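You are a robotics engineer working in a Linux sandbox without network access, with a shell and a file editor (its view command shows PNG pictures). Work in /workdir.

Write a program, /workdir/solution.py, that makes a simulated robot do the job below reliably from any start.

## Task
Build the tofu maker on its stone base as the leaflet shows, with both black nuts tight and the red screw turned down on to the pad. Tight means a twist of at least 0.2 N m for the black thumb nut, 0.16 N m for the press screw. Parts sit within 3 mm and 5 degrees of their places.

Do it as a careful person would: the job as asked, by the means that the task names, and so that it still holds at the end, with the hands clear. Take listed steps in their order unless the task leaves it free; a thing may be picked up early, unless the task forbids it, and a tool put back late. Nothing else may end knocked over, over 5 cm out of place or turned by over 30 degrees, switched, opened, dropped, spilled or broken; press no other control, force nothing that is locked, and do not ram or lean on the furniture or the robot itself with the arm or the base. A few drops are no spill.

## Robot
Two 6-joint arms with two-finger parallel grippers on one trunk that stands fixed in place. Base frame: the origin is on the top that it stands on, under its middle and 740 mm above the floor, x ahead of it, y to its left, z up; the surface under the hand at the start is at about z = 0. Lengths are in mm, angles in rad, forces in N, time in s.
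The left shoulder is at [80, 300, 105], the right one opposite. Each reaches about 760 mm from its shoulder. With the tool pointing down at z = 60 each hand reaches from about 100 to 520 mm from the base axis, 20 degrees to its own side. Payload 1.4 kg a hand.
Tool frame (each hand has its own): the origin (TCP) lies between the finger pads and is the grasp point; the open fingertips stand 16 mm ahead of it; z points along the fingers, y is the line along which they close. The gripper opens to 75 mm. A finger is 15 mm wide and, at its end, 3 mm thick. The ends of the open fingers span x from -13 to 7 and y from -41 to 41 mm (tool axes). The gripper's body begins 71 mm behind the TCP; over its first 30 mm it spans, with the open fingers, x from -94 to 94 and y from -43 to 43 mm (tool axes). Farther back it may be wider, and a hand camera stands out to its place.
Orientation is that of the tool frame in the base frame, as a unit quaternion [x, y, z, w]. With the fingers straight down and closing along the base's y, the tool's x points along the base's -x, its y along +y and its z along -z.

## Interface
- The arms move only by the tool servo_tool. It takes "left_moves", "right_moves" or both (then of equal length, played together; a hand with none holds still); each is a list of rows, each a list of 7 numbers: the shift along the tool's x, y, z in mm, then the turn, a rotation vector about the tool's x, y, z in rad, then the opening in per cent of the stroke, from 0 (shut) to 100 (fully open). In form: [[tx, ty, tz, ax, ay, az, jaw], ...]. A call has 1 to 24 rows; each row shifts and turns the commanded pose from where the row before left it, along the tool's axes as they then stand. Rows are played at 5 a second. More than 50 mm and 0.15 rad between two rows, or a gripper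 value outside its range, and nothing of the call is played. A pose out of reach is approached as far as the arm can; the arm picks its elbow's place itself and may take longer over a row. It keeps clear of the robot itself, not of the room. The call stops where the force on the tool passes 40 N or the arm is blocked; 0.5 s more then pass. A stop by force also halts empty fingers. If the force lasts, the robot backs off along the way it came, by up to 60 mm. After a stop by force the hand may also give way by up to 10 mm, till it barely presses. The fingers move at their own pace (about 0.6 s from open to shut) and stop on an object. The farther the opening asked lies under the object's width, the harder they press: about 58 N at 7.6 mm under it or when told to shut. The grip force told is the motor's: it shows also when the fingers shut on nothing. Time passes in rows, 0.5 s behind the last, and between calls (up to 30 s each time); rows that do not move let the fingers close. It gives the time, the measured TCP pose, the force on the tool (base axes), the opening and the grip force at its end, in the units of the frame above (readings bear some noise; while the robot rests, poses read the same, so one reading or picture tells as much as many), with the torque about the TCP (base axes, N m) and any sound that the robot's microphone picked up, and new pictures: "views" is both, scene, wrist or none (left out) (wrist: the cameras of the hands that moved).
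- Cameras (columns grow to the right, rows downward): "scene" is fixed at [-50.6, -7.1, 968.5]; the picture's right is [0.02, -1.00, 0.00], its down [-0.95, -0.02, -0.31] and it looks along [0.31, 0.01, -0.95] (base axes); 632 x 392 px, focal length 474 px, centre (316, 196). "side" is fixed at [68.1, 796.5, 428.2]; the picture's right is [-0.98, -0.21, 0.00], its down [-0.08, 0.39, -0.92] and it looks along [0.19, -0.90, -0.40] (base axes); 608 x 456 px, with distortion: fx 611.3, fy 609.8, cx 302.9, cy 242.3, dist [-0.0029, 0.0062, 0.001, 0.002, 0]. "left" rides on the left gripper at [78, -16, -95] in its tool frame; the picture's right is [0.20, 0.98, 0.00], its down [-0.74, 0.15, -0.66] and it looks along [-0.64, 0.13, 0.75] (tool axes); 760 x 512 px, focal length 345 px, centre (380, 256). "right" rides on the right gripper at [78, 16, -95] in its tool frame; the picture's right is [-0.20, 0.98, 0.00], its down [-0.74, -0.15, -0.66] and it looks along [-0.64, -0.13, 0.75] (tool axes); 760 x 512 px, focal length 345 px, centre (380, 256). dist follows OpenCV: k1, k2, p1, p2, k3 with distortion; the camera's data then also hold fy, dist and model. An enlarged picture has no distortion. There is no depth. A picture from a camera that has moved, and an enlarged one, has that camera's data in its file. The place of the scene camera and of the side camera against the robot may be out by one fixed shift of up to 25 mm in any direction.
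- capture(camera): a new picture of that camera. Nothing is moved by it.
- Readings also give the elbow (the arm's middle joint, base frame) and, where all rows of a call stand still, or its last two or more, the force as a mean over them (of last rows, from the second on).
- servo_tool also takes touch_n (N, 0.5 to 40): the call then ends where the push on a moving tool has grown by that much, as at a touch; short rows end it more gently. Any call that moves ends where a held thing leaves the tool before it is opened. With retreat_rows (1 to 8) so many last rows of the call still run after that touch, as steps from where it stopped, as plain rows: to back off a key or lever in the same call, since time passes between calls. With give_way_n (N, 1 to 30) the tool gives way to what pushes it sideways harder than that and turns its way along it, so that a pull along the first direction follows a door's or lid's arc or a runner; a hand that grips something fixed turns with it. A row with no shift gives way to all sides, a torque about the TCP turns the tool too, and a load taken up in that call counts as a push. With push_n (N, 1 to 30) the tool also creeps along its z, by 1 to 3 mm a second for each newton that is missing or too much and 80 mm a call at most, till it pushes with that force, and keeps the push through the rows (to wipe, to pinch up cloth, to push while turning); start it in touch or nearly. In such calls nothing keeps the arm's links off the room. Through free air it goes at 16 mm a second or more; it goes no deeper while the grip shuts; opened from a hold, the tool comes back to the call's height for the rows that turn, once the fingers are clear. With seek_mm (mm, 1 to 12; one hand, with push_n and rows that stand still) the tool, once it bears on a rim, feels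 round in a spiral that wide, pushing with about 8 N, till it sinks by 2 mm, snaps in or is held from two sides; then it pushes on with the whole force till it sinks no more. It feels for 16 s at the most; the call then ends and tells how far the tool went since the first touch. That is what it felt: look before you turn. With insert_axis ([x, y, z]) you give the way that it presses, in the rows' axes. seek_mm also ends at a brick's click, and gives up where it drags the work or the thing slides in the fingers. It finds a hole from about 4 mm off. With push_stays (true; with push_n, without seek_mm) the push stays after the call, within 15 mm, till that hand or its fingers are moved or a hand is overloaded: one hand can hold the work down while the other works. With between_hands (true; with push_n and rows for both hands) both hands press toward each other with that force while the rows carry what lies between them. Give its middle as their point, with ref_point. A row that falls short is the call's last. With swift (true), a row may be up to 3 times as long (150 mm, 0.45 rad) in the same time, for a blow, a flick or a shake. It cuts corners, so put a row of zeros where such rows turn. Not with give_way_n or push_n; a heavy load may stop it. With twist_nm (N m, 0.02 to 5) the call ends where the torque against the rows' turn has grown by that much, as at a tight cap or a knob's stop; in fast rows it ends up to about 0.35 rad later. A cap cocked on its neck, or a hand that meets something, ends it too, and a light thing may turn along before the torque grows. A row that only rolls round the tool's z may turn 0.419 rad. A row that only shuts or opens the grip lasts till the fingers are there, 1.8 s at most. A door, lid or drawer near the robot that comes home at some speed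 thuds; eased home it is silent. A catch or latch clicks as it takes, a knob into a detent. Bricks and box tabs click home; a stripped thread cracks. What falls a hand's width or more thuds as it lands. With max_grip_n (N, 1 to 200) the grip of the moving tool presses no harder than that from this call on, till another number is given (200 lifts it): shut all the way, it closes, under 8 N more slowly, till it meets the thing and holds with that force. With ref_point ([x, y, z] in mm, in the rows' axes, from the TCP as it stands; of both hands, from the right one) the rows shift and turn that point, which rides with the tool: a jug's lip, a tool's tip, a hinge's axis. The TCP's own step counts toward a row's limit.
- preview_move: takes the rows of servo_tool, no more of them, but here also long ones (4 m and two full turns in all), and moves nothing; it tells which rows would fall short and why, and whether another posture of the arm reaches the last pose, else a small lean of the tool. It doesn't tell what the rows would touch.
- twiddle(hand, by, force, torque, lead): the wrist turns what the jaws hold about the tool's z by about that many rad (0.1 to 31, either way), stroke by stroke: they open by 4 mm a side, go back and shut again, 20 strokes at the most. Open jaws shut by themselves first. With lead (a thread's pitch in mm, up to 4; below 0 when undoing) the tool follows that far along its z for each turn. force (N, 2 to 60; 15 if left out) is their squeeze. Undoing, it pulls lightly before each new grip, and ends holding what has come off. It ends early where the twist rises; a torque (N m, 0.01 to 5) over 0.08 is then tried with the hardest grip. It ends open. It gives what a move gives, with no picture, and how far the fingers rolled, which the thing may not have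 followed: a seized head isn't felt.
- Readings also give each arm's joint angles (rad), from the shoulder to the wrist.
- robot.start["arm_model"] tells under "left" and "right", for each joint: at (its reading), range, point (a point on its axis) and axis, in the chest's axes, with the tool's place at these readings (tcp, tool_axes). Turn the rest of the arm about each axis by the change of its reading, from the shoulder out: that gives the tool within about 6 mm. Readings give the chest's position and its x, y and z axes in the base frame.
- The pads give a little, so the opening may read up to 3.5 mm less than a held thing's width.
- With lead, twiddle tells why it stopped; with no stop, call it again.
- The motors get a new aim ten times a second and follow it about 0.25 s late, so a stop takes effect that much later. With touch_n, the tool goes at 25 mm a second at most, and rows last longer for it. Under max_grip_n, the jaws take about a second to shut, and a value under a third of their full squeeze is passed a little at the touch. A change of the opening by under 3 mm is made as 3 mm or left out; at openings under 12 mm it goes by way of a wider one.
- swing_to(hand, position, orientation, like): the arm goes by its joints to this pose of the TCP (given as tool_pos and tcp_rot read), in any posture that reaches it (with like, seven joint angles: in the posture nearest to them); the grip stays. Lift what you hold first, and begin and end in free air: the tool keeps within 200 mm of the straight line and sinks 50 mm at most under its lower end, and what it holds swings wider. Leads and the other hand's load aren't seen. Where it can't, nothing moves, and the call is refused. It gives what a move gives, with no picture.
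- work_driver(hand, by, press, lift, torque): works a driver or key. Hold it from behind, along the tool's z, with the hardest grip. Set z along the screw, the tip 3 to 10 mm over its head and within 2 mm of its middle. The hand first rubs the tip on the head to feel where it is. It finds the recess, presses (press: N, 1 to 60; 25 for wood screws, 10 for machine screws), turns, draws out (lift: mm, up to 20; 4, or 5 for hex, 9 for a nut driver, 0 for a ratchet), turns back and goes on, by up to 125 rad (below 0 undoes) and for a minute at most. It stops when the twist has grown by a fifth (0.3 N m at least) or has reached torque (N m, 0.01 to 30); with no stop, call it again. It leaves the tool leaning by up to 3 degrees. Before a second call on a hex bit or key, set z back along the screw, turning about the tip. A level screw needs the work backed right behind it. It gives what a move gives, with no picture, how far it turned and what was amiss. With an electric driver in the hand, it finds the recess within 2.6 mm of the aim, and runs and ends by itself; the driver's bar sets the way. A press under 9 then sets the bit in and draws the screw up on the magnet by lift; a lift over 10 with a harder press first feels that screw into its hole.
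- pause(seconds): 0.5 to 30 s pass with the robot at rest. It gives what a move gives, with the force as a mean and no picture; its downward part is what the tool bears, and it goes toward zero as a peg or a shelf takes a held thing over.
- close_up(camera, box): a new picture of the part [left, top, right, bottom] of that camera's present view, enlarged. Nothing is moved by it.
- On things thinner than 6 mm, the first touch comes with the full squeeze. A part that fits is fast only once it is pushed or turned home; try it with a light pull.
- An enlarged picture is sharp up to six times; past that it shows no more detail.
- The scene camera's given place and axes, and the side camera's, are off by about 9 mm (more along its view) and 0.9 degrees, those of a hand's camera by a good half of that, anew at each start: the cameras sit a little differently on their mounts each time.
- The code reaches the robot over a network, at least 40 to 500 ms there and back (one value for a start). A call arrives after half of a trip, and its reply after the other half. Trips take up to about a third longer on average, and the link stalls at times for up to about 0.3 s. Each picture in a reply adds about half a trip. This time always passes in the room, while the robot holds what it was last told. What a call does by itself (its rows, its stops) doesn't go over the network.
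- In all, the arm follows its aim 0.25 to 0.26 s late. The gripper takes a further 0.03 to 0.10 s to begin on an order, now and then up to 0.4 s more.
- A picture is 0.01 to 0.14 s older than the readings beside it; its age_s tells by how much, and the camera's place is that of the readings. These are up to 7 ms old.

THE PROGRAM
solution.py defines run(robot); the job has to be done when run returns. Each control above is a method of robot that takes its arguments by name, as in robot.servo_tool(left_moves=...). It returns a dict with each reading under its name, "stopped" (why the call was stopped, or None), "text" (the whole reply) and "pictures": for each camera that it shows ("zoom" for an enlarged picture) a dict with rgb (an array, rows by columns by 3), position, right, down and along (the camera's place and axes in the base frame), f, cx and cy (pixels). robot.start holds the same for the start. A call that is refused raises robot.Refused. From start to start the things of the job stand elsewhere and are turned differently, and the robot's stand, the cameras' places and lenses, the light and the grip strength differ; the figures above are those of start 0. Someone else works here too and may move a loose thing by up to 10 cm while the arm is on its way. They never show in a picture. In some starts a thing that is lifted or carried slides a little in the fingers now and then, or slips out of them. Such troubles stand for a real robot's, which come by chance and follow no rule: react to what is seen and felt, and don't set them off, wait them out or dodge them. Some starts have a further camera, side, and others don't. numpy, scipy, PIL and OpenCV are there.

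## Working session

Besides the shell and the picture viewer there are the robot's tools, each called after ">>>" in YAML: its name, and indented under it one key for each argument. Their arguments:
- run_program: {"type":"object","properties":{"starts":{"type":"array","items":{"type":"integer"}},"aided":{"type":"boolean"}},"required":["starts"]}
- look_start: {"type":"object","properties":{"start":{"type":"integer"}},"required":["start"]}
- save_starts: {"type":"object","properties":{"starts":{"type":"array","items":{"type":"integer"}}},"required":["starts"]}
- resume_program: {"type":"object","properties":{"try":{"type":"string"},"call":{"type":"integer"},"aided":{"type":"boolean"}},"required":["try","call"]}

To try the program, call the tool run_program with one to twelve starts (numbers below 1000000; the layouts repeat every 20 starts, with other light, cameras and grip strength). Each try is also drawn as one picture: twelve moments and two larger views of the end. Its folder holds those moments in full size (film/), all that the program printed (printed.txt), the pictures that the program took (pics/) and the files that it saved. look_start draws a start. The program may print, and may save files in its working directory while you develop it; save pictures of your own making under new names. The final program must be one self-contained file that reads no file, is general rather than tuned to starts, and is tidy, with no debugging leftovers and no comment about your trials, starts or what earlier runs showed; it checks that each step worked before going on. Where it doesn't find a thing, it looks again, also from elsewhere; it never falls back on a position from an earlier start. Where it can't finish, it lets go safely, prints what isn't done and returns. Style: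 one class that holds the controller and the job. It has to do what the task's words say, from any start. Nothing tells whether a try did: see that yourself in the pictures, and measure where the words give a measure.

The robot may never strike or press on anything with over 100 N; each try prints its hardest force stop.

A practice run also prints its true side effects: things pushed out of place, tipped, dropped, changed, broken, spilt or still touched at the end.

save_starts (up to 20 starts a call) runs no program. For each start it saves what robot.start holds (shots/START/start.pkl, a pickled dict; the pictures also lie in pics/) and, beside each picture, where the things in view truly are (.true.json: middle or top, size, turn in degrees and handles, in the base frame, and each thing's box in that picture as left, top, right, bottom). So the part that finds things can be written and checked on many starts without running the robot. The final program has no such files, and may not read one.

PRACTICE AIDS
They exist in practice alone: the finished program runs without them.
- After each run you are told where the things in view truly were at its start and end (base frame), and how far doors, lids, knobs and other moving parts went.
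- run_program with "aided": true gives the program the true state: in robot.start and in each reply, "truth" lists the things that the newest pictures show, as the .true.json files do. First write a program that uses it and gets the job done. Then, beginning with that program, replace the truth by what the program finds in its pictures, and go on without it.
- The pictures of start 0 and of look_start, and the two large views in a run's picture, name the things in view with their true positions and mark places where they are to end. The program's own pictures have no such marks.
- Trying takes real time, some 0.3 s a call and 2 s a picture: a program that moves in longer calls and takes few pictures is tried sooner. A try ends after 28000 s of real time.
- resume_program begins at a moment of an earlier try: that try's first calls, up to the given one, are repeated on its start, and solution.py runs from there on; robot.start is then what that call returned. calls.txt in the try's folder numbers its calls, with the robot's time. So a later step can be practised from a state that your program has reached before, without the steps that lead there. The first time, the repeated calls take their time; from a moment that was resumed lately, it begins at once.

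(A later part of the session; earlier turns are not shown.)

```bash
cd /workdir && ls && wc -l src/* solution.py && diff -r src src_048 | head -150
```

```text
__pycache__
build.sh
pics
res.sh
runs
shots
solution.py
solution_036.py
solution_044.py
solution_048.py
src
src_029
src_032
src_033
src_036
src_042
src_044
src_048
start0
tmp
     6 src/a_doc.py
   105 src/a_math.py
   135 src/b_shape.py
   149 src/c_parts.py
   242 src/d_fit.py
   249 src/e_arm.py
   248 src/f_find.py
   493 src/g_core.py
   295 src/h_find.py
   353 src/i_handle.py
   139 src/j_turn.py
   104 src/k_job.py
     4 src/z_run.py
  2503 solution.py
  5025 total
diff -r src/e_arm.py src_048/e_arm.py
8d7
< LEAST_BEND = 28 * DEG  # of the elbow; a straighter arm no longer follows its aims
29,31c28
<     ranges = np.array(model["range"])[JOINTS]
<     ranges[2, 0] = max(ranges[2, 0], LEAST_BEND)
<     return SimpleNamespace(at=np.array(model["at"])[JOINTS], range=ranges,
---
>     return SimpleNamespace(at=np.array(model["at"])[JOINTS], range=np.array(model["range"])[JOINTS],
diff -r src/g_core.py src_048/g_core.py
52c52
< TIPS = {"pad": 16 * Y, "nut": 16 * Y, "beam": 42 * X, "plate": 42 * X, "board": 42 * X}
---
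> TIPS = {"pad": (0, -16, 16), "nut": (0, -16, 16)}
61,62c61,62
<     """The poses in which a part may be left on the table, or those tipped one way (1) or the other (-1)."""
<     sides = [SIDES[k] @ turn(tip * TIPS.get(kind, X) * DEG) for k in RESTS[kind]]
---
>     """The poses in which a part may be left on the table, or those tipped by some degrees about its y."""
>     sides = [SIDES[k] @ turn(Y * tip * DEG) for k in RESTS[kind]]
93c93
<     return np.where((tips > 1) & (body > 6) & (np.abs(up[..., 1]) < 0.8) & (up[..., 2] < -0.3), cost, np.inf)
---
>     return np.where((tips > 1) & (body > 6) & (np.abs(up[..., 1]) < 0.5) & (up[..., 2] < -0.3), cost, np.inf)
diff -r src/i_handle.py src_048/i_handle.py
87c87
<         rests, tips = rests_of(kind), (0, -1, 1) if kind in TIPS else (0,)
---
>         rests, tips = rests_of(kind), TIPS.get(kind, [0])
89c89
<         leaving = np.array([[awkwardness(rest @ pinches.grips, pinches.widths) + abs(tip) / 2
---
>         leaving = np.array([[awkwardness(rest @ pinches.grips, pinches.widths) + abs(tip) / 30
```

```bash
cd /workdir && cat src/a_doc.py src/g_core.py
```

```text
"""Builds the tofu maker: plate, long walls, short walls, board, pad, beam, both nuts and the press screw.

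The parts are found by their tops in the scene camera's picture and then followed by fitting their edges to every
picture of the hand cameras. The same fits tell how far each arm truly is from its readings. Each step is checked
in a picture before the next begins, and after a mishap the job goes on from what is then seen.
"""


# ---------------------------------------------------------------- the controller and the job

EVERY_WAY = range(0, 360, 15)


def holding(width, height, entry, spins=(0, 180), leans=(0, 10, 20, 35), shifts=(0,),
            free_at=0, home=4, gape=14, stir=10):
    """How a part is held and set in: its width, the TCP's height in it, how high over its place it first meets
    something, the turns that it looks the same after, the hand's leans and shifts on it, how high over its place it is
    let go, under what height nothing can hold it up any more, how far the fingers open to let it go, and how widely it
    may be slid about on what holds it up."""
    grips = [(0.05 * abs(lean - leans[0]) + 0.02 * abs(shift - shifts[0]), hand_pose((shift, 0, height), 0, lean * DEG))
             for lean in leans for shift in shifts]
    return SimpleNamespace(width=width, entry=entry, grips=grips, free_at=free_at, home=home, gape=gape, stir=stir,
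                           spins=[flat_pose(0, 0, 0, spin * DEG) for spin in spins])


HOLDS = {"plate": holding(60, 20, 9, leans=(0, -10, -18, 10, 30), shifts=(0, -12, -22)),
         "long wall": holding(12, 53, 12, leans=(0, 10, 20, 35, -10, -20), shifts=(0, 20, -20), home=3),
         "short wall": holding(12, 58, 60, leans=(15, 22, 30), shifts=(0, -10), free_at=4, home=7.5, gape=6, stir=4),
         "board": holding(22, 32, 12, home=5),
         "pad": holding(28, 20, 8, EVERY_WAY, (0, 10, 20, 35, -10, -18)),
         "beam": holding(30, 20, 34, leans=(15, 22, 30, 37), shifts=(0, -30, 30, -60)),
         "nut": holding(25.5, 22, 14, EVERY_WAY, (30, 22, 40), (-5,), free_at=7, home=11),
         "screw": holding(39, 66, 34, range(0, 360, 60), (35, 28, 21, 43, 51), (-3,), free_at=9.5, home=14)}

# A fallen screw may also be taken across two lobes, far enough out for the fingers' heels to clear the table.
HOLDS["screw"].grips += [(15, flat_pose(0, 0, 0, 30 * DEG) @ hand_pose((-8, 0, 66), 0, lean * DEG))
                         for lean in (25, 35, 43, 51, 54)]

# How a part that has fallen may be pinched: the width, the axis that the fingers close along, and the points between
# their tips. Then the sides (of SIDES) that it may be set down on, first the one from which it is set in.
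PINCHES = {"plate": [(60, Y, [(x, 0, 6) for x in (0, 14, 28, 42, 53)]), (12, Z, [(0, 20, 6), (0, -20, 6), (44, 0, 6)])],
           "long wall": [(12, Y, [(x, 0, z) for x in (0, 35, 76) for z in (10, 50)]),
                         (60, Z, [(0, 0, 30), (38, 0, 30), (77, 0, 30)]), (17.5, X, [(76.25, 0, 44), (76.25, 0, 51)])],
           "short wall": [(12, Y, [(x, 0, z) for x in (0, 52) for z in (10, 50)]),
                          (60, Z, [(0, 0, 30), (52, 0, 30)]), (61, X, [(0, 0, 12), (0, 0, 21)]),
                          (16.5, X, [(51.75, 0, 12), (51.75, 0, 21)])],
           "board": [(22, Y, [(0, 0, 24), (35, 0, 24), (64, 0, 22)]), (59, Y, [(0, 0, 6), (40, 0, 6)]),
                     (32, Z, [(35, 0, 16)]), (20, Z, [(64, 0, 22)])],
           "pad": [(28, Y, [(0, 0, 8), (0, 0, 11)]), (16, Z, [(0, 0, 8)])],
           "beam": [(30, Y, [(0, 0, 10), (40, 0, 10), (80, 0, 10)]), (20, Z, [(20, 0, 10), (70, 0, 10)])],
           "nut": [(25.5, Y, [(0, 0, 10.5)]), (16, Z, [(0, 0, 8)])],
           "screw": [(43.7, X, [(0, 0, 61)]), (39, Y, [(0, 0, 61)]), (9.4, X, [(0, 0, 38)])]}
RESTS = {"plate": [0], "long wall": [0, 1, 2, 5], "short wall": [0, 1, 2, 3, 5], "board": [0], "pad": [0, 3],
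         "beam": [0], "nut": [0, 3], "screw": [1]}
PINCH_GAPE, PINCH_SLANT, FREE_ENTRY = 9.0, 35.0, 3.0

# The hand cannot make a quarter turn close to the table, so the low parts are let go tipped (deg) and sink to rest.
TIPS = {"pad": 16 * Y, "nut": 16 * Y, "beam": 42 * X, "plate": 42 * X, "board": 42 * X}


def hand_parts(tool, opening):
    """The fingers and the palm, as (shape, pose) pairs."""
    return [(FINGERS[side], tool @ pose(Y * side * opening / 2)) for side in (1, -1)] + [(PALM, tool)]


def rests_of(kind, tip=0):
    """The poses in which a part may be left on the table, or those tipped one way (1) or the other (-1)."""
    sides = [SIDES[k] @ turn(tip * TIPS.get(kind, X) * DEG) for k in RESTS[kind]]
    return [pose(-Z * (SHAPES[kind].skin @ side[2]).min(), side) for side in sides]


@cache
def pinches_of(kind):
    """The tool's poses in a part's frame that pinch it from any side, with their widths and how unsure they are."""
    shape, found = SHAPES[kind], []
    for width, axis, points in PINCHES[kind]:
        across = np.c_[np.roll(axis, -1), axis, np.roll(axis, 1)]
        for point, angle, flip, depth in itertools.product(points, range(0, 360, 4), (0, np.pi), (-3, 0, 3, 7, 12)):
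            grip = pose(point, across @ turn(Y * angle * DEG) @ turn(Z * flip)) @ pose(Z * (depth - 16))
            unsure = 12 / (depth + 5) + np.linalg.norm(point - shape.ball[0]) / 30 + 20 / width
            found.append((grip, width, unsure))
    return SimpleNamespace(**dict(zip(("grips", "widths", "unsure"), map(np.array, zip(*found)))))


@cache
def slides_on(kind, k):
    """Tells whether the open fingers get to one of a part's pinches without touching it."""
    grip, opening = pinches_of(kind).grips[k], pinches_of(kind).widths[k] + PINCH_GAPE
    return all(distance_between(SHAPES[kind], np.eye(4), shape, place, 3) > 1.5
               for back in (0, 15, PINCH_SLANT) for shape, place in hand_parts(grip @ pose(-Z * back), opening))


def awkwardness(tools, widths):
    """How far from upright and how near to the table the hand is at many poses; infinite where that will not do."""
    up, height = tools[..., 2, :3], tools[..., 2, 3]
    tips = height + 16 * up[..., 2] - 7 * np.abs(up[..., 0]) - (widths / 2 + 7) * np.abs(up[..., 1])
    body = height + (up @ HAND_CORNERS.T).min(-1)
    cost = 3 * (1 + up[..., 2]) + 10 * np.abs(up[..., 1]) + 2 / np.maximum(tips, 1) + 30 / np.maximum(body, 1)
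    return np.where((tips > 1) & (body > 6) & (np.abs(up[..., 1]) < 0.8) & (up[..., 2] < -0.3), cost, np.inf)


# A thread's pitch, the squeeze (N) that runs it down, and the twist (N m) that it is tightened to.
THREADS = {"nut": SimpleNamespace(pitch=1.25, squeeze=25, tight=0.35),
           "screw": SimpleNamespace(pitch=3.0, squeeze=12, tight=0.32)}

KIT = ["base", "beam", "board", "plate"] + 2 * ["long wall"] + 2 * ["short wall"] + ["screw", "pad"] + 2 * ["nut"]

# Where parts are looked for, where the base is, and the spots that the hands look at when one is not found.
WORKSPACE, SURROUNDINGS = ((60, -380), (560, 430)), ((60, -500), (800, 550))
LOOKOUTS = [(300, 320), (340, 140), (190, 140), (200, -40), (400, -60), (300, -250), (450, 130), (190, -180)]
PARKS = {hand: hand_pose((290, side * 370, 225), side * 10 * DEG, 22 * DEG)
         for hand, side in (("left", 1), ("right", -1))}
MAST = new_frame(np.eye(4), None, hull_shape(box_corners((-55, -55, 0), (55, 55, 100)),
                                             box_corners((-80, -30, 0), (30, 30, 400))))

# How far ahead and how high the trunk reaches between the shoulders.
TRUNK = (80, 76)

# The share of a thing's edges that a picture must show: to go on believing in it, and to take it as found.
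SEEN, FOUND = 0.42, 0.56

# The least number of edge pieces in view that tell how a part sits in the fingers.
GLIMPSE = 14

# How unsure a level thing's pose is when just fitted, and how far a thing may creep from one picture to the next.
LEVEL = spread(3, 3, 0.2, 0.3, 0.3, 2)
ON_TABLE = spread(0.15, 0.15, 0.02, 0.02, 0.02, 0.08)
IN_HAND = spread(0.4, 0.1, 0.4, 0.15, 0.6, 0.15)


class Trouble(Exception):
    """A step cannot be finished."""


class TofuBuilder:
    def __init__(self, robot):
        self.robot = robot
        self.mishaps = (Trouble, robot.Refused)
        self.cov = np.zeros((0, 0))
        self.draws = np.random.default_rng(0)
        self.dead_ends = 0
        self.things = []
        self.lost = []
        self.holders = []
        self.fences = []
        self.first_scene, self.first_known = None, []
        self.arms = [new_arm(robot.start, hand) for hand in ("left", "right")]
        self.left, self.right = self.arms
        for arm in self.arms:
            self.enrol(arm, np.diag(ERROR_SIGMA ** 2))
        self.scene = new_frame(camera_pose(robot.start["pictures"]["scene"]))
        self.scene_size = robot.start["pictures"]["scene"]["rgb"].shape[:2]
        self.enrol(self.scene, spread(11, 11, 15, 0.7, 0.7, 0.7))
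        self.note(robot.start)

    # ------------------------------------------------------------ what is believed
    # One Kalman filter holds the arms' errors, the scene camera's pose and the poses of all things.

    def enrol(self, owner, cov):
        owner.block = slice(len(self.cov), len(self.cov) + len(cov))
        self.cov = block_diag(self.cov, cov)

    def loosen(self, owner, cov):
        self.cov[owner.block, owner.block] += cov

    def add_thing(self, kind, place, cov):
        thing = new_frame(place, None, SHAPES[kind], 0.5)
        vars(thing).update(kind=kind, placed=False, share=0.0, misses=0, fall=None, checked=False,
                           hold=None, levels=[0.0], seats=[])
        self.enrol(thing, cov)
        self.things.append(thing)
        return thing

    def named(self, kind, placed=None):
        return [thing for thing in self.things if thing.kind == kind and placed in (None, thing.placed)]

    def relocate(self, thing, place, cov, parent=None):
        """Starts a thing's estimate afresh."""
        thing.local, thing.parent = place, parent
        self.cov[thing.block, :] = self.cov[:, thing.block] = 0
        self.loosen(thing, cov)

    def tie(self, thing, place, play):
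        """Starts a thing's estimate afresh at a place on the base, which holds it there within some play."""
        base = self.named("base")[0]
        effect = carrier(inverse(base.local) @ place)
        thing.local = place
        self.cov[thing.block, :] = effect @ self.cov[base.block, :]
        self.cov[:, thing.block] = self.cov[:, base.block] @ effect.T
        self.loosen(thing, play)

    def note(self, reply):
        """Takes in the readings of a reply."""
        for arm in self.arms:
            read = read_joints(reply, arm.hand)
            angles = solve_joints(arm.linkage, read_pose(reply, arm.hand), read)
            angles = read if angles is None else angles
            change = angles - arm.angles
            arm.angles, arm.way = angles, np.clip(arm.way + change / (0.12 * DEG), -1, 1)
            kept = np.ones(len(arm.error))
            kept[PLAY] = np.exp(-np.abs(change) / (2 * DEG) - 0.15 * (np.abs(change).max() > 1e-5))
            self.cov[arm.block, :] *= kept[:, None]
            self.cov[:, arm.block] *= kept
            self.loosen(arm, np.diag((1 - kept ** 2) * ERROR_SIGMA ** 2 + np.abs(change).max() * ERROR_DRIFT ** 2))
            set_error(arm, arm.error * kept)
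            arm.opening = reply[arm.hand + "_opening"]
            arm.force, arm.torque = (np.array(reply[arm.hand + key]) for key in ("_wrist_force", "_ft_torque"))
            for finger, side in zip(arm.fingers, (1, -1)):
                finger.local = pose(Y * side * arm.opening / 2)

    def view_of(self, picture, camera):
        return new_view(picture, camera, [part for arm in self.arms for part in arm.fingers + [arm.palm]])

    def effect_on(self, frames):
        """How the frames' poses change with the filter's state."""
        effect = np.zeros((6 * len(frames), len(self.cov)))
        for i, frame in enumerate(frames):
            arm = next((arm for arm in self.arms if arm.tool is frame), None)
            effect[6 * i:6 * i + 6, (arm or frame).block] = error_effect(arm) if arm else np.eye(6)
        return effect

    def match(self, views, bodies, eye, start, search=0.0, widest=10):
        """The best fit of bodies to views from a start, and from up to search sigmas off. Changes nothing."""
        frames, blockers = [eye] + bodies, self.things
        homes = [frame.local for frame in frames]
        effect = self.effect_on(frames)
        prior = effect @ self.cov @ effect.T + 1e-10 * np.eye(len(effect))
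        best = None
        others = likely_steps(views[0], bodies, blockers, frames, prior * search ** 2, self.draws) if search else []
        for start in [start] + others:
            for frame, home, step in zip(frames, homes, np.resize(start, (len(frames), 6))):
                frame.local = nudged(home, step)
            cov = fit(views, bodies, blockers, frames, prior, 4 if start.any() else widest, homes)
            shares, amounts = np.array([support(look_for(views, [body], blockers, 3)) for body in bodies]).T
            moved = np.concatenate([between(home, frame.local) for home, frame in zip(homes, frames)])
            merit = np.sqrt(amounts) @ np.maximum(shares - 0.3, 0) - 0.02 * moved @ np.linalg.solve(prior, moved)
            if best is None or merit > best.merit:
                best = SimpleNamespace(merit=merit, shares=shares, amounts=amounts, moved=moved, cov=cov,
                                       prior=prior, effect=effect)
        for frame, home in zip(frames, homes):
            frame.local = home
        return best

    def observe(self, views, widest=10):
        """Fits the things to one camera's views and updates the belief; gives the things that are where expected."""
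        eye = views[0].frame.parent or views[0].frame
        lying = [thing for thing in self.things if thing.parent is None and thing.fall is None]
        bodies = [thing for thing in lying if sum(outline(view, thing, self.things).weight.sum() for view in views) > 4]
        for thing in lying:
            thing.share = 0.0
            self.loosen(thing, ON_TABLE)
        if not bodies:
            return []
        found = self.match(views, bodies, eye, np.zeros(6), 0, widest)
        unsure = np.sqrt(np.diag(found.prior)[3:6]).max() > 1 * DEG
        if unsure or np.average(found.shares, weights=found.amounts + 1e-6) < 0.55:
            found = self.match(views, bodies, eye, found.moved, 1.2 if unsure else 2.5)
        if eye is not self.scene and found.shares.max() > FOUND:
            for body, share in zip(bodies, found.shares):
                body.misses = 0 if share > SEEN else body.misses + (share < 0.25)
        while True:
            for body, share in zip(bodies, found.shares):
                body.share = share
            if found.shares.min() >= SEEN:
                break
            keep = found.shares >= min(SEEN, found.shares.min() + 0.15)
            bodies = [body for body, kept in zip(bodies, keep) if kept]
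            if not bodies:
                return []
            found = self.match(views, bodies, eye, found.moved.reshape(-1, 6)[np.r_[True, keep]])
        gain = np.linalg.solve(found.prior, found.effect @ self.cov).T
        self.cov += gain @ (found.cov - found.prior) @ gain.T
        self.cov = (self.cov + self.cov.T) / 2
        self.correct(gain @ found.moved)
        return bodies

    def trial_fit(self, views, thing, start, prior, widest=10):
        """How well a thing alone fits views from a start, and where. Changes nothing."""
        home, thing.local = thing.local, start
        blockers = [body for body in self.things if body is not thing] + [thing]
        cov = fit(views, [thing], blockers, [thing], prior, widest)
        share, amount = support(look_for(views, [thing], blockers, 3))
        place, thing.local = thing.local, home
        return SimpleNamespace(share=share, amount=amount, place=place, cov=cov)

    def track(self, arm):
        """Fits what a hand holds to its newest picture, unless that hides it; searches farther where it has slid."""
        thing = arm.held
        if outline(arm.view, thing, self.things).weight.sum() < GLIMPSE:
            return
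        best = self.trial_fit([arm.view], thing, thing.local, thing.slack + carried(IN_HAND, thing.local))
        if best.share < thing.usual - 0.07:
            prior = carried(spread(3, 0.5, 3, 1, 4, 1), thing.local)
            slides = [pose((x, 0, z), turn(Y * tip * DEG))
                      for x in (-7, 0, 7) for z in (-6, 0, 6, 12) for tip in (-10, 0, 10)]
            slid = max((self.trial_fit([arm.view], thing, slide @ thing.local, prior) for slide in slides),
                       key=lambda trial: trial.share * (trial.amount > FOUND * GLIMPSE))
            best = slid if slid.share > max(best.share + 0.04, FOUND) else best
        if best.share >= SEEN and best.amount > SEEN * GLIMPSE:
            thing.local, thing.slack = best.place, best.cov
        thing.share = best.share
        thing.usual += 0.5 * (max(thing.share, 0.6) - thing.usual)

    def correct(self, step):
        for frame in self.things + [self.scene]:
            frame.local = nudged(frame.local, step[frame.block])
        for arm in self.arms:
            set_error(arm, arm.error + step[arm.block])

    def calibrate(self, arm):
        """Finds how the hand camera sits on its mount, from the open fingers in its first picture."""
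        views = [new_view(self.robot.start["pictures"][arm.hand], arm.camera)]
        mount, prior = arm.camera.local, spread(4, 4, 8, 0.35, 0.35, 0.35)
        trials = []
        for shift in [np.zeros(3)] + [way * axis for axis in np.diag([5.0, 5, 10]) for way in (1, -1)]:
            arm.camera.local = nudged(mount, np.r_[shift, 0, 0, 0])
            fit(views, arm.fingers, [], [arm.camera], prior, 12, [mount])
            trials.append((support(look_for(views, arm.fingers, [], 3))[0], arm.camera.local))
        share, arm.camera.local = max(trials, key=lambda trial: trial[0])
        if share < SEEN:
            raise Trouble("the %s camera does not show the fingers" % arm.hand)

    # ------------------------------------------------------------ moving

    def play(self, arm, aims, rest=0, look=False, **options):
        """Sends joint aims as rows, then rest rows that stand still; tells whether the twist stopped the call."""
        poses = [arm.command]
        for aim in aims:
            goal = arm.command if aim is None else forward(arm.linkage, aim)[0]
            poses += straight(poses[-1], goal, 45.0, 0.145)
        poses += poses[-1:] * rest
        rows = [[*map(float, between(a, b)), float(100 * arm.jaw / STROKE)] for a, b in zip(poses, poses[1:])]
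        for first in range(0, len(rows), 24):
            last = min(first + 24, len(rows))
            views = {"views": "wrist"} if look and last == len(rows) else {}
            reply = self.robot.servo_tool(**{arm.hand + "_moves": rows[first:last]}, **views, **options)
            arm.command = poses[last]
            self.note(reply)
            stopped = reply["stopped"] or ("out of reach" if "approached as far as" in reply["text"] else None)
            if stopped:
                arm.command = read_pose(reply, arm.hand)
                if "the measured one" not in reply["text"]:
                    arm.command = nearest_on(poses[first:last + 1], arm.command)
            if arm.held and ("left the tool" in reply["text"] or arm.opening < arm.held.hold.width - 6):
                self.forget(self.release(arm, 0))
                raise Trouble("the %s slipped out of the %s hand" % (self.lost[-1].kind, arm.hand))
            if stopped and "twist_nm" in options and "torque" in stopped:
                return True
            if stopped:
                raise Trouble("the %s arm was stopped: %s" % (arm.hand, stopped))
        if look:
            arm.view = self.view_of(reply["pictures"][arm.hand], arm.camera)
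            if arm.held:
                self.track(arm)
            self.observe([arm.view])
        return False

    def release(self, arm, fall):
        """Notes that what a hand held is free, and may have fallen that far; gives the thing."""
        thing, arm.held = arm.held, None
        self.relocate(thing, world(thing), spread(3, 3, 3, 3, 3, 3))
        thing.fall = fall
        return thing

    def follow(self, arm, path, pace=30.0, look=False, free=True):
        """Moves along a path of joint readings. In free air, learns how far the joints rest from their aims."""
        start = arm.angles
        aims = aims_for(arm, paced(arm, path, pace))
        self.play(arm, aims, rest=1 if look else 0, look=look)
        if free:
            learn_lag(arm, start, aims[-1], path[-1] - path[-2])

    def glide(self, arm, goal, pace=20.0, **options):
        """Moves the tool straight to a true pose."""
        path = path_through(arm, straight(arm.tool.local, goal), arm.angles)
        if path is None:
            raise Trouble("a pose is out of the %s arm's reach" % arm.hand)
        self.follow(arm, path, pace, **options)

    def look(self, arm):
        self.play(arm, [], rest=1, look=True)

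    def set_jaw(self, arm, opening, rest=1, **options):
        arm.jaw = opening
        self.play(arm, [], rest=1 + rest, **options)

    # ------------------------------------------------------------ keeping clear

    def clearance(self, arm, angles, opening, skip=None, load=None, limit=30.0, floor=-99.0):
        """How near hand, wrist and load come to anything, the arm's own foot and a floor included, up to the limit."""
        T = true_pose(arm, angles)
        parts = hand_parts(T, opening) + [(arm.lens.shape, T)] + ([(load.shape, T @ load.local)] if load else [])
        joints = apply(arm.foot, forward(arm.linkage, angles)[1])
        limbs = np.vstack([np.linspace(joints[2], joints[3], 7), joints[4:]])
        skins = [apply(place, shape.skin) for shape, place in parts]
        skin, foot = np.vstack(skins), joints[0] * (1, 1, 0)
        to_table = min(np.vstack(skins[2:])[:, 2].min(), skin[:, 2].min() - floor)
        to_robot = min(np.hypot(*skins[2].T[:2]).min() - 78, distance_to_line(skin, foot, foot + Z * joints[1, 2]) - 70,
                       distance_to_line(skin, *joints[1:3]) - 57, (skins[2][:, ::2] - TRUNK).max(1).min())
        limit = min(limit, to_table, to_robot)
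        for body in self.things + self.holders + self.fences + [MAST]:
            if body.parent is None and body is not skip:
                limit = distance_to(body.shape, apply(inverse(body.local), limbs), limit + 45) - 45
                for shape, place in parts:
                    limit = distance_between(body.shape, body.local, shape, place, limit)
        return limit

    def lifted(self, arm, place, height, near):
        """The readings with the tool straight above a pose, leaning outward no more than it has to."""
        outward = unit((place[:3, 3] - arm.linkage.point[0]) * (1, 1, 0))
        for margin in (min(3 * DEG, joint_room(arm, near) - 0.3 * DEG), 0.0):
            for lean in np.arange(0, 60, 4) * DEG:
                goal = pose((*place[:2, 3], height), turn(cross(outward, Z) * lean) @ place[:3, :3])
                angles = angles_for(arm, goal, near, margin)
                if angles is not None:
                    return angles
        return None

    def rise(self, arm, angles, height):
        """The path straight up from a posture, or None."""
        place, path = true_pose(arm, angles), [angles]
        for level in np.arange(height, place[2, 3] + 5, -20.0)[::-1]:
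            path.append(self.lifted(arm, place, level, path[-1]))
            if path[-1] is None:
                return None
        return path

    def lift(self, arm, by, look=False):
        path = self.rise(arm, arm.angles, arm.tool.local[2, 3] + by)
        if path is None:
            raise Trouble("the %s hand cannot rise" % arm.hand)
        self.follow(arm, np.array(path), 10, look)

    def floor(self):
        """The height that a hand keeps above on its way: that of the tallest thing whose place may be unknown."""
        known = any(np.trace(self.cov[base.block, base.block][:2, :2]) < 8 ** 2 for base in self.named("base"))
        return 70.0 if known else POST_TOP + 8

    def route(self, arm, goal, opening):
        """The three legs of a clear way to the goal readings: up, across and down, as low as can be; or None."""
        ends = [true_pose(arm, angles)[2, 3] for angles in (arm.angles, goal)]
        best = (-np.inf, None)
        for height in [0, *np.arange(max(ends), 340, 25.0), *np.arange(max(ends) - 25, min(ends), -25.0)]:
            up, down = self.rise(arm, arm.angles, height), self.rise(arm, goal, height)
            if up and down:
                count = int(np.abs(down[-1] - up[-1]).max() / (2.5 * DEG)) + 2
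                across = list(np.linspace(up[-1], down[-1], count))
                least = 18.0
                for angles in across[::-1]:
                    least = self.clearance(arm, angles, opening, None, arm.held, least, self.floor())
                    if least < best[0] + 1:
                        break
                if least >= best[0] + 1:
                    best = (least, (up, across, down[::-1]))
                if least >= 17:
                    break
        return best[1] if best[0] >= 3 else None

    def back_out(self, arm):
        """Takes a cramped hand a short step to where it and its joints have more room; tells whether there was one."""
        def room(angles):
            return min(self.clearance(arm, angles, arm.opening, None, arm.held, 60), 4 * joint_room(arm, angles) / DEG)

        here, most = arm.tool.local, np.array([12, 12, 12, 0.06, 0.06, 0.06])
        steps = self.draws.uniform(-most * (1, 1, 0, 1, 1, 1), most, (80, 6))
        postures = [angles_for(arm, pose(here[:3, 3] + step[:3], turn(step[3:]) @ here[:3, :3]), arm.angles, -np.inf)
                    for step in steps]
        best, before = max((angles for angles in postures if angles is not None), key=room), room(arm.angles)
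        log("BACK OUT", before, room(best))
        if room(best) > before + 2:
            self.follow(arm, np.array([arm.angles, best]), 10)
        return room(arm.angles) > before + 1

    def go(self, arm, goal, jaw=None, look=False):
        """Goes to a true pose by a clear way, setting the fingers once it has risen."""
        angles, jaw = angles_for(arm, goal), arm.jaw if jaw is None else jaw
        if angles is None:
            raise Trouble("a pose is out of the %s arm's reach" % arm.hand)
        legs = self.route(arm, angles, max(arm.opening, jaw))
        while legs is None and (self.back_out if goal is PARKS[arm.hand] else self.park)(arm):
            legs = self.route(arm, angles, max(arm.opening, jaw))
        if legs is None:
            raise Trouble("the %s arm finds no clear way" % arm.hand)
        for leg, last in zip(legs, (False, len(legs[2]) < 2, True)):
            if len(leg) > 1:
                self.follow(arm, np.array([arm.angles] + leg[1:]), 25.0 if arm.held else 35.0, look and last)
            arm.jaw = jaw

    def park(self, arm):
        """Takes a hand out of the way; tells whether it had to move."""
        away = np.linalg.norm(PARKS[arm.hand][:3, 3] - arm.tool.local[:3, 3]) > 40
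        if away:
            self.go(arm, PARKS[arm.hand])
        return away

    def travel(self, arm, goal, jaw=None):
        """Parks the other hand, goes to a true pose and looks."""
        self.park(self.right if arm is self.left else self.left)
        self.go(arm, goal, jaw, look=True)
```

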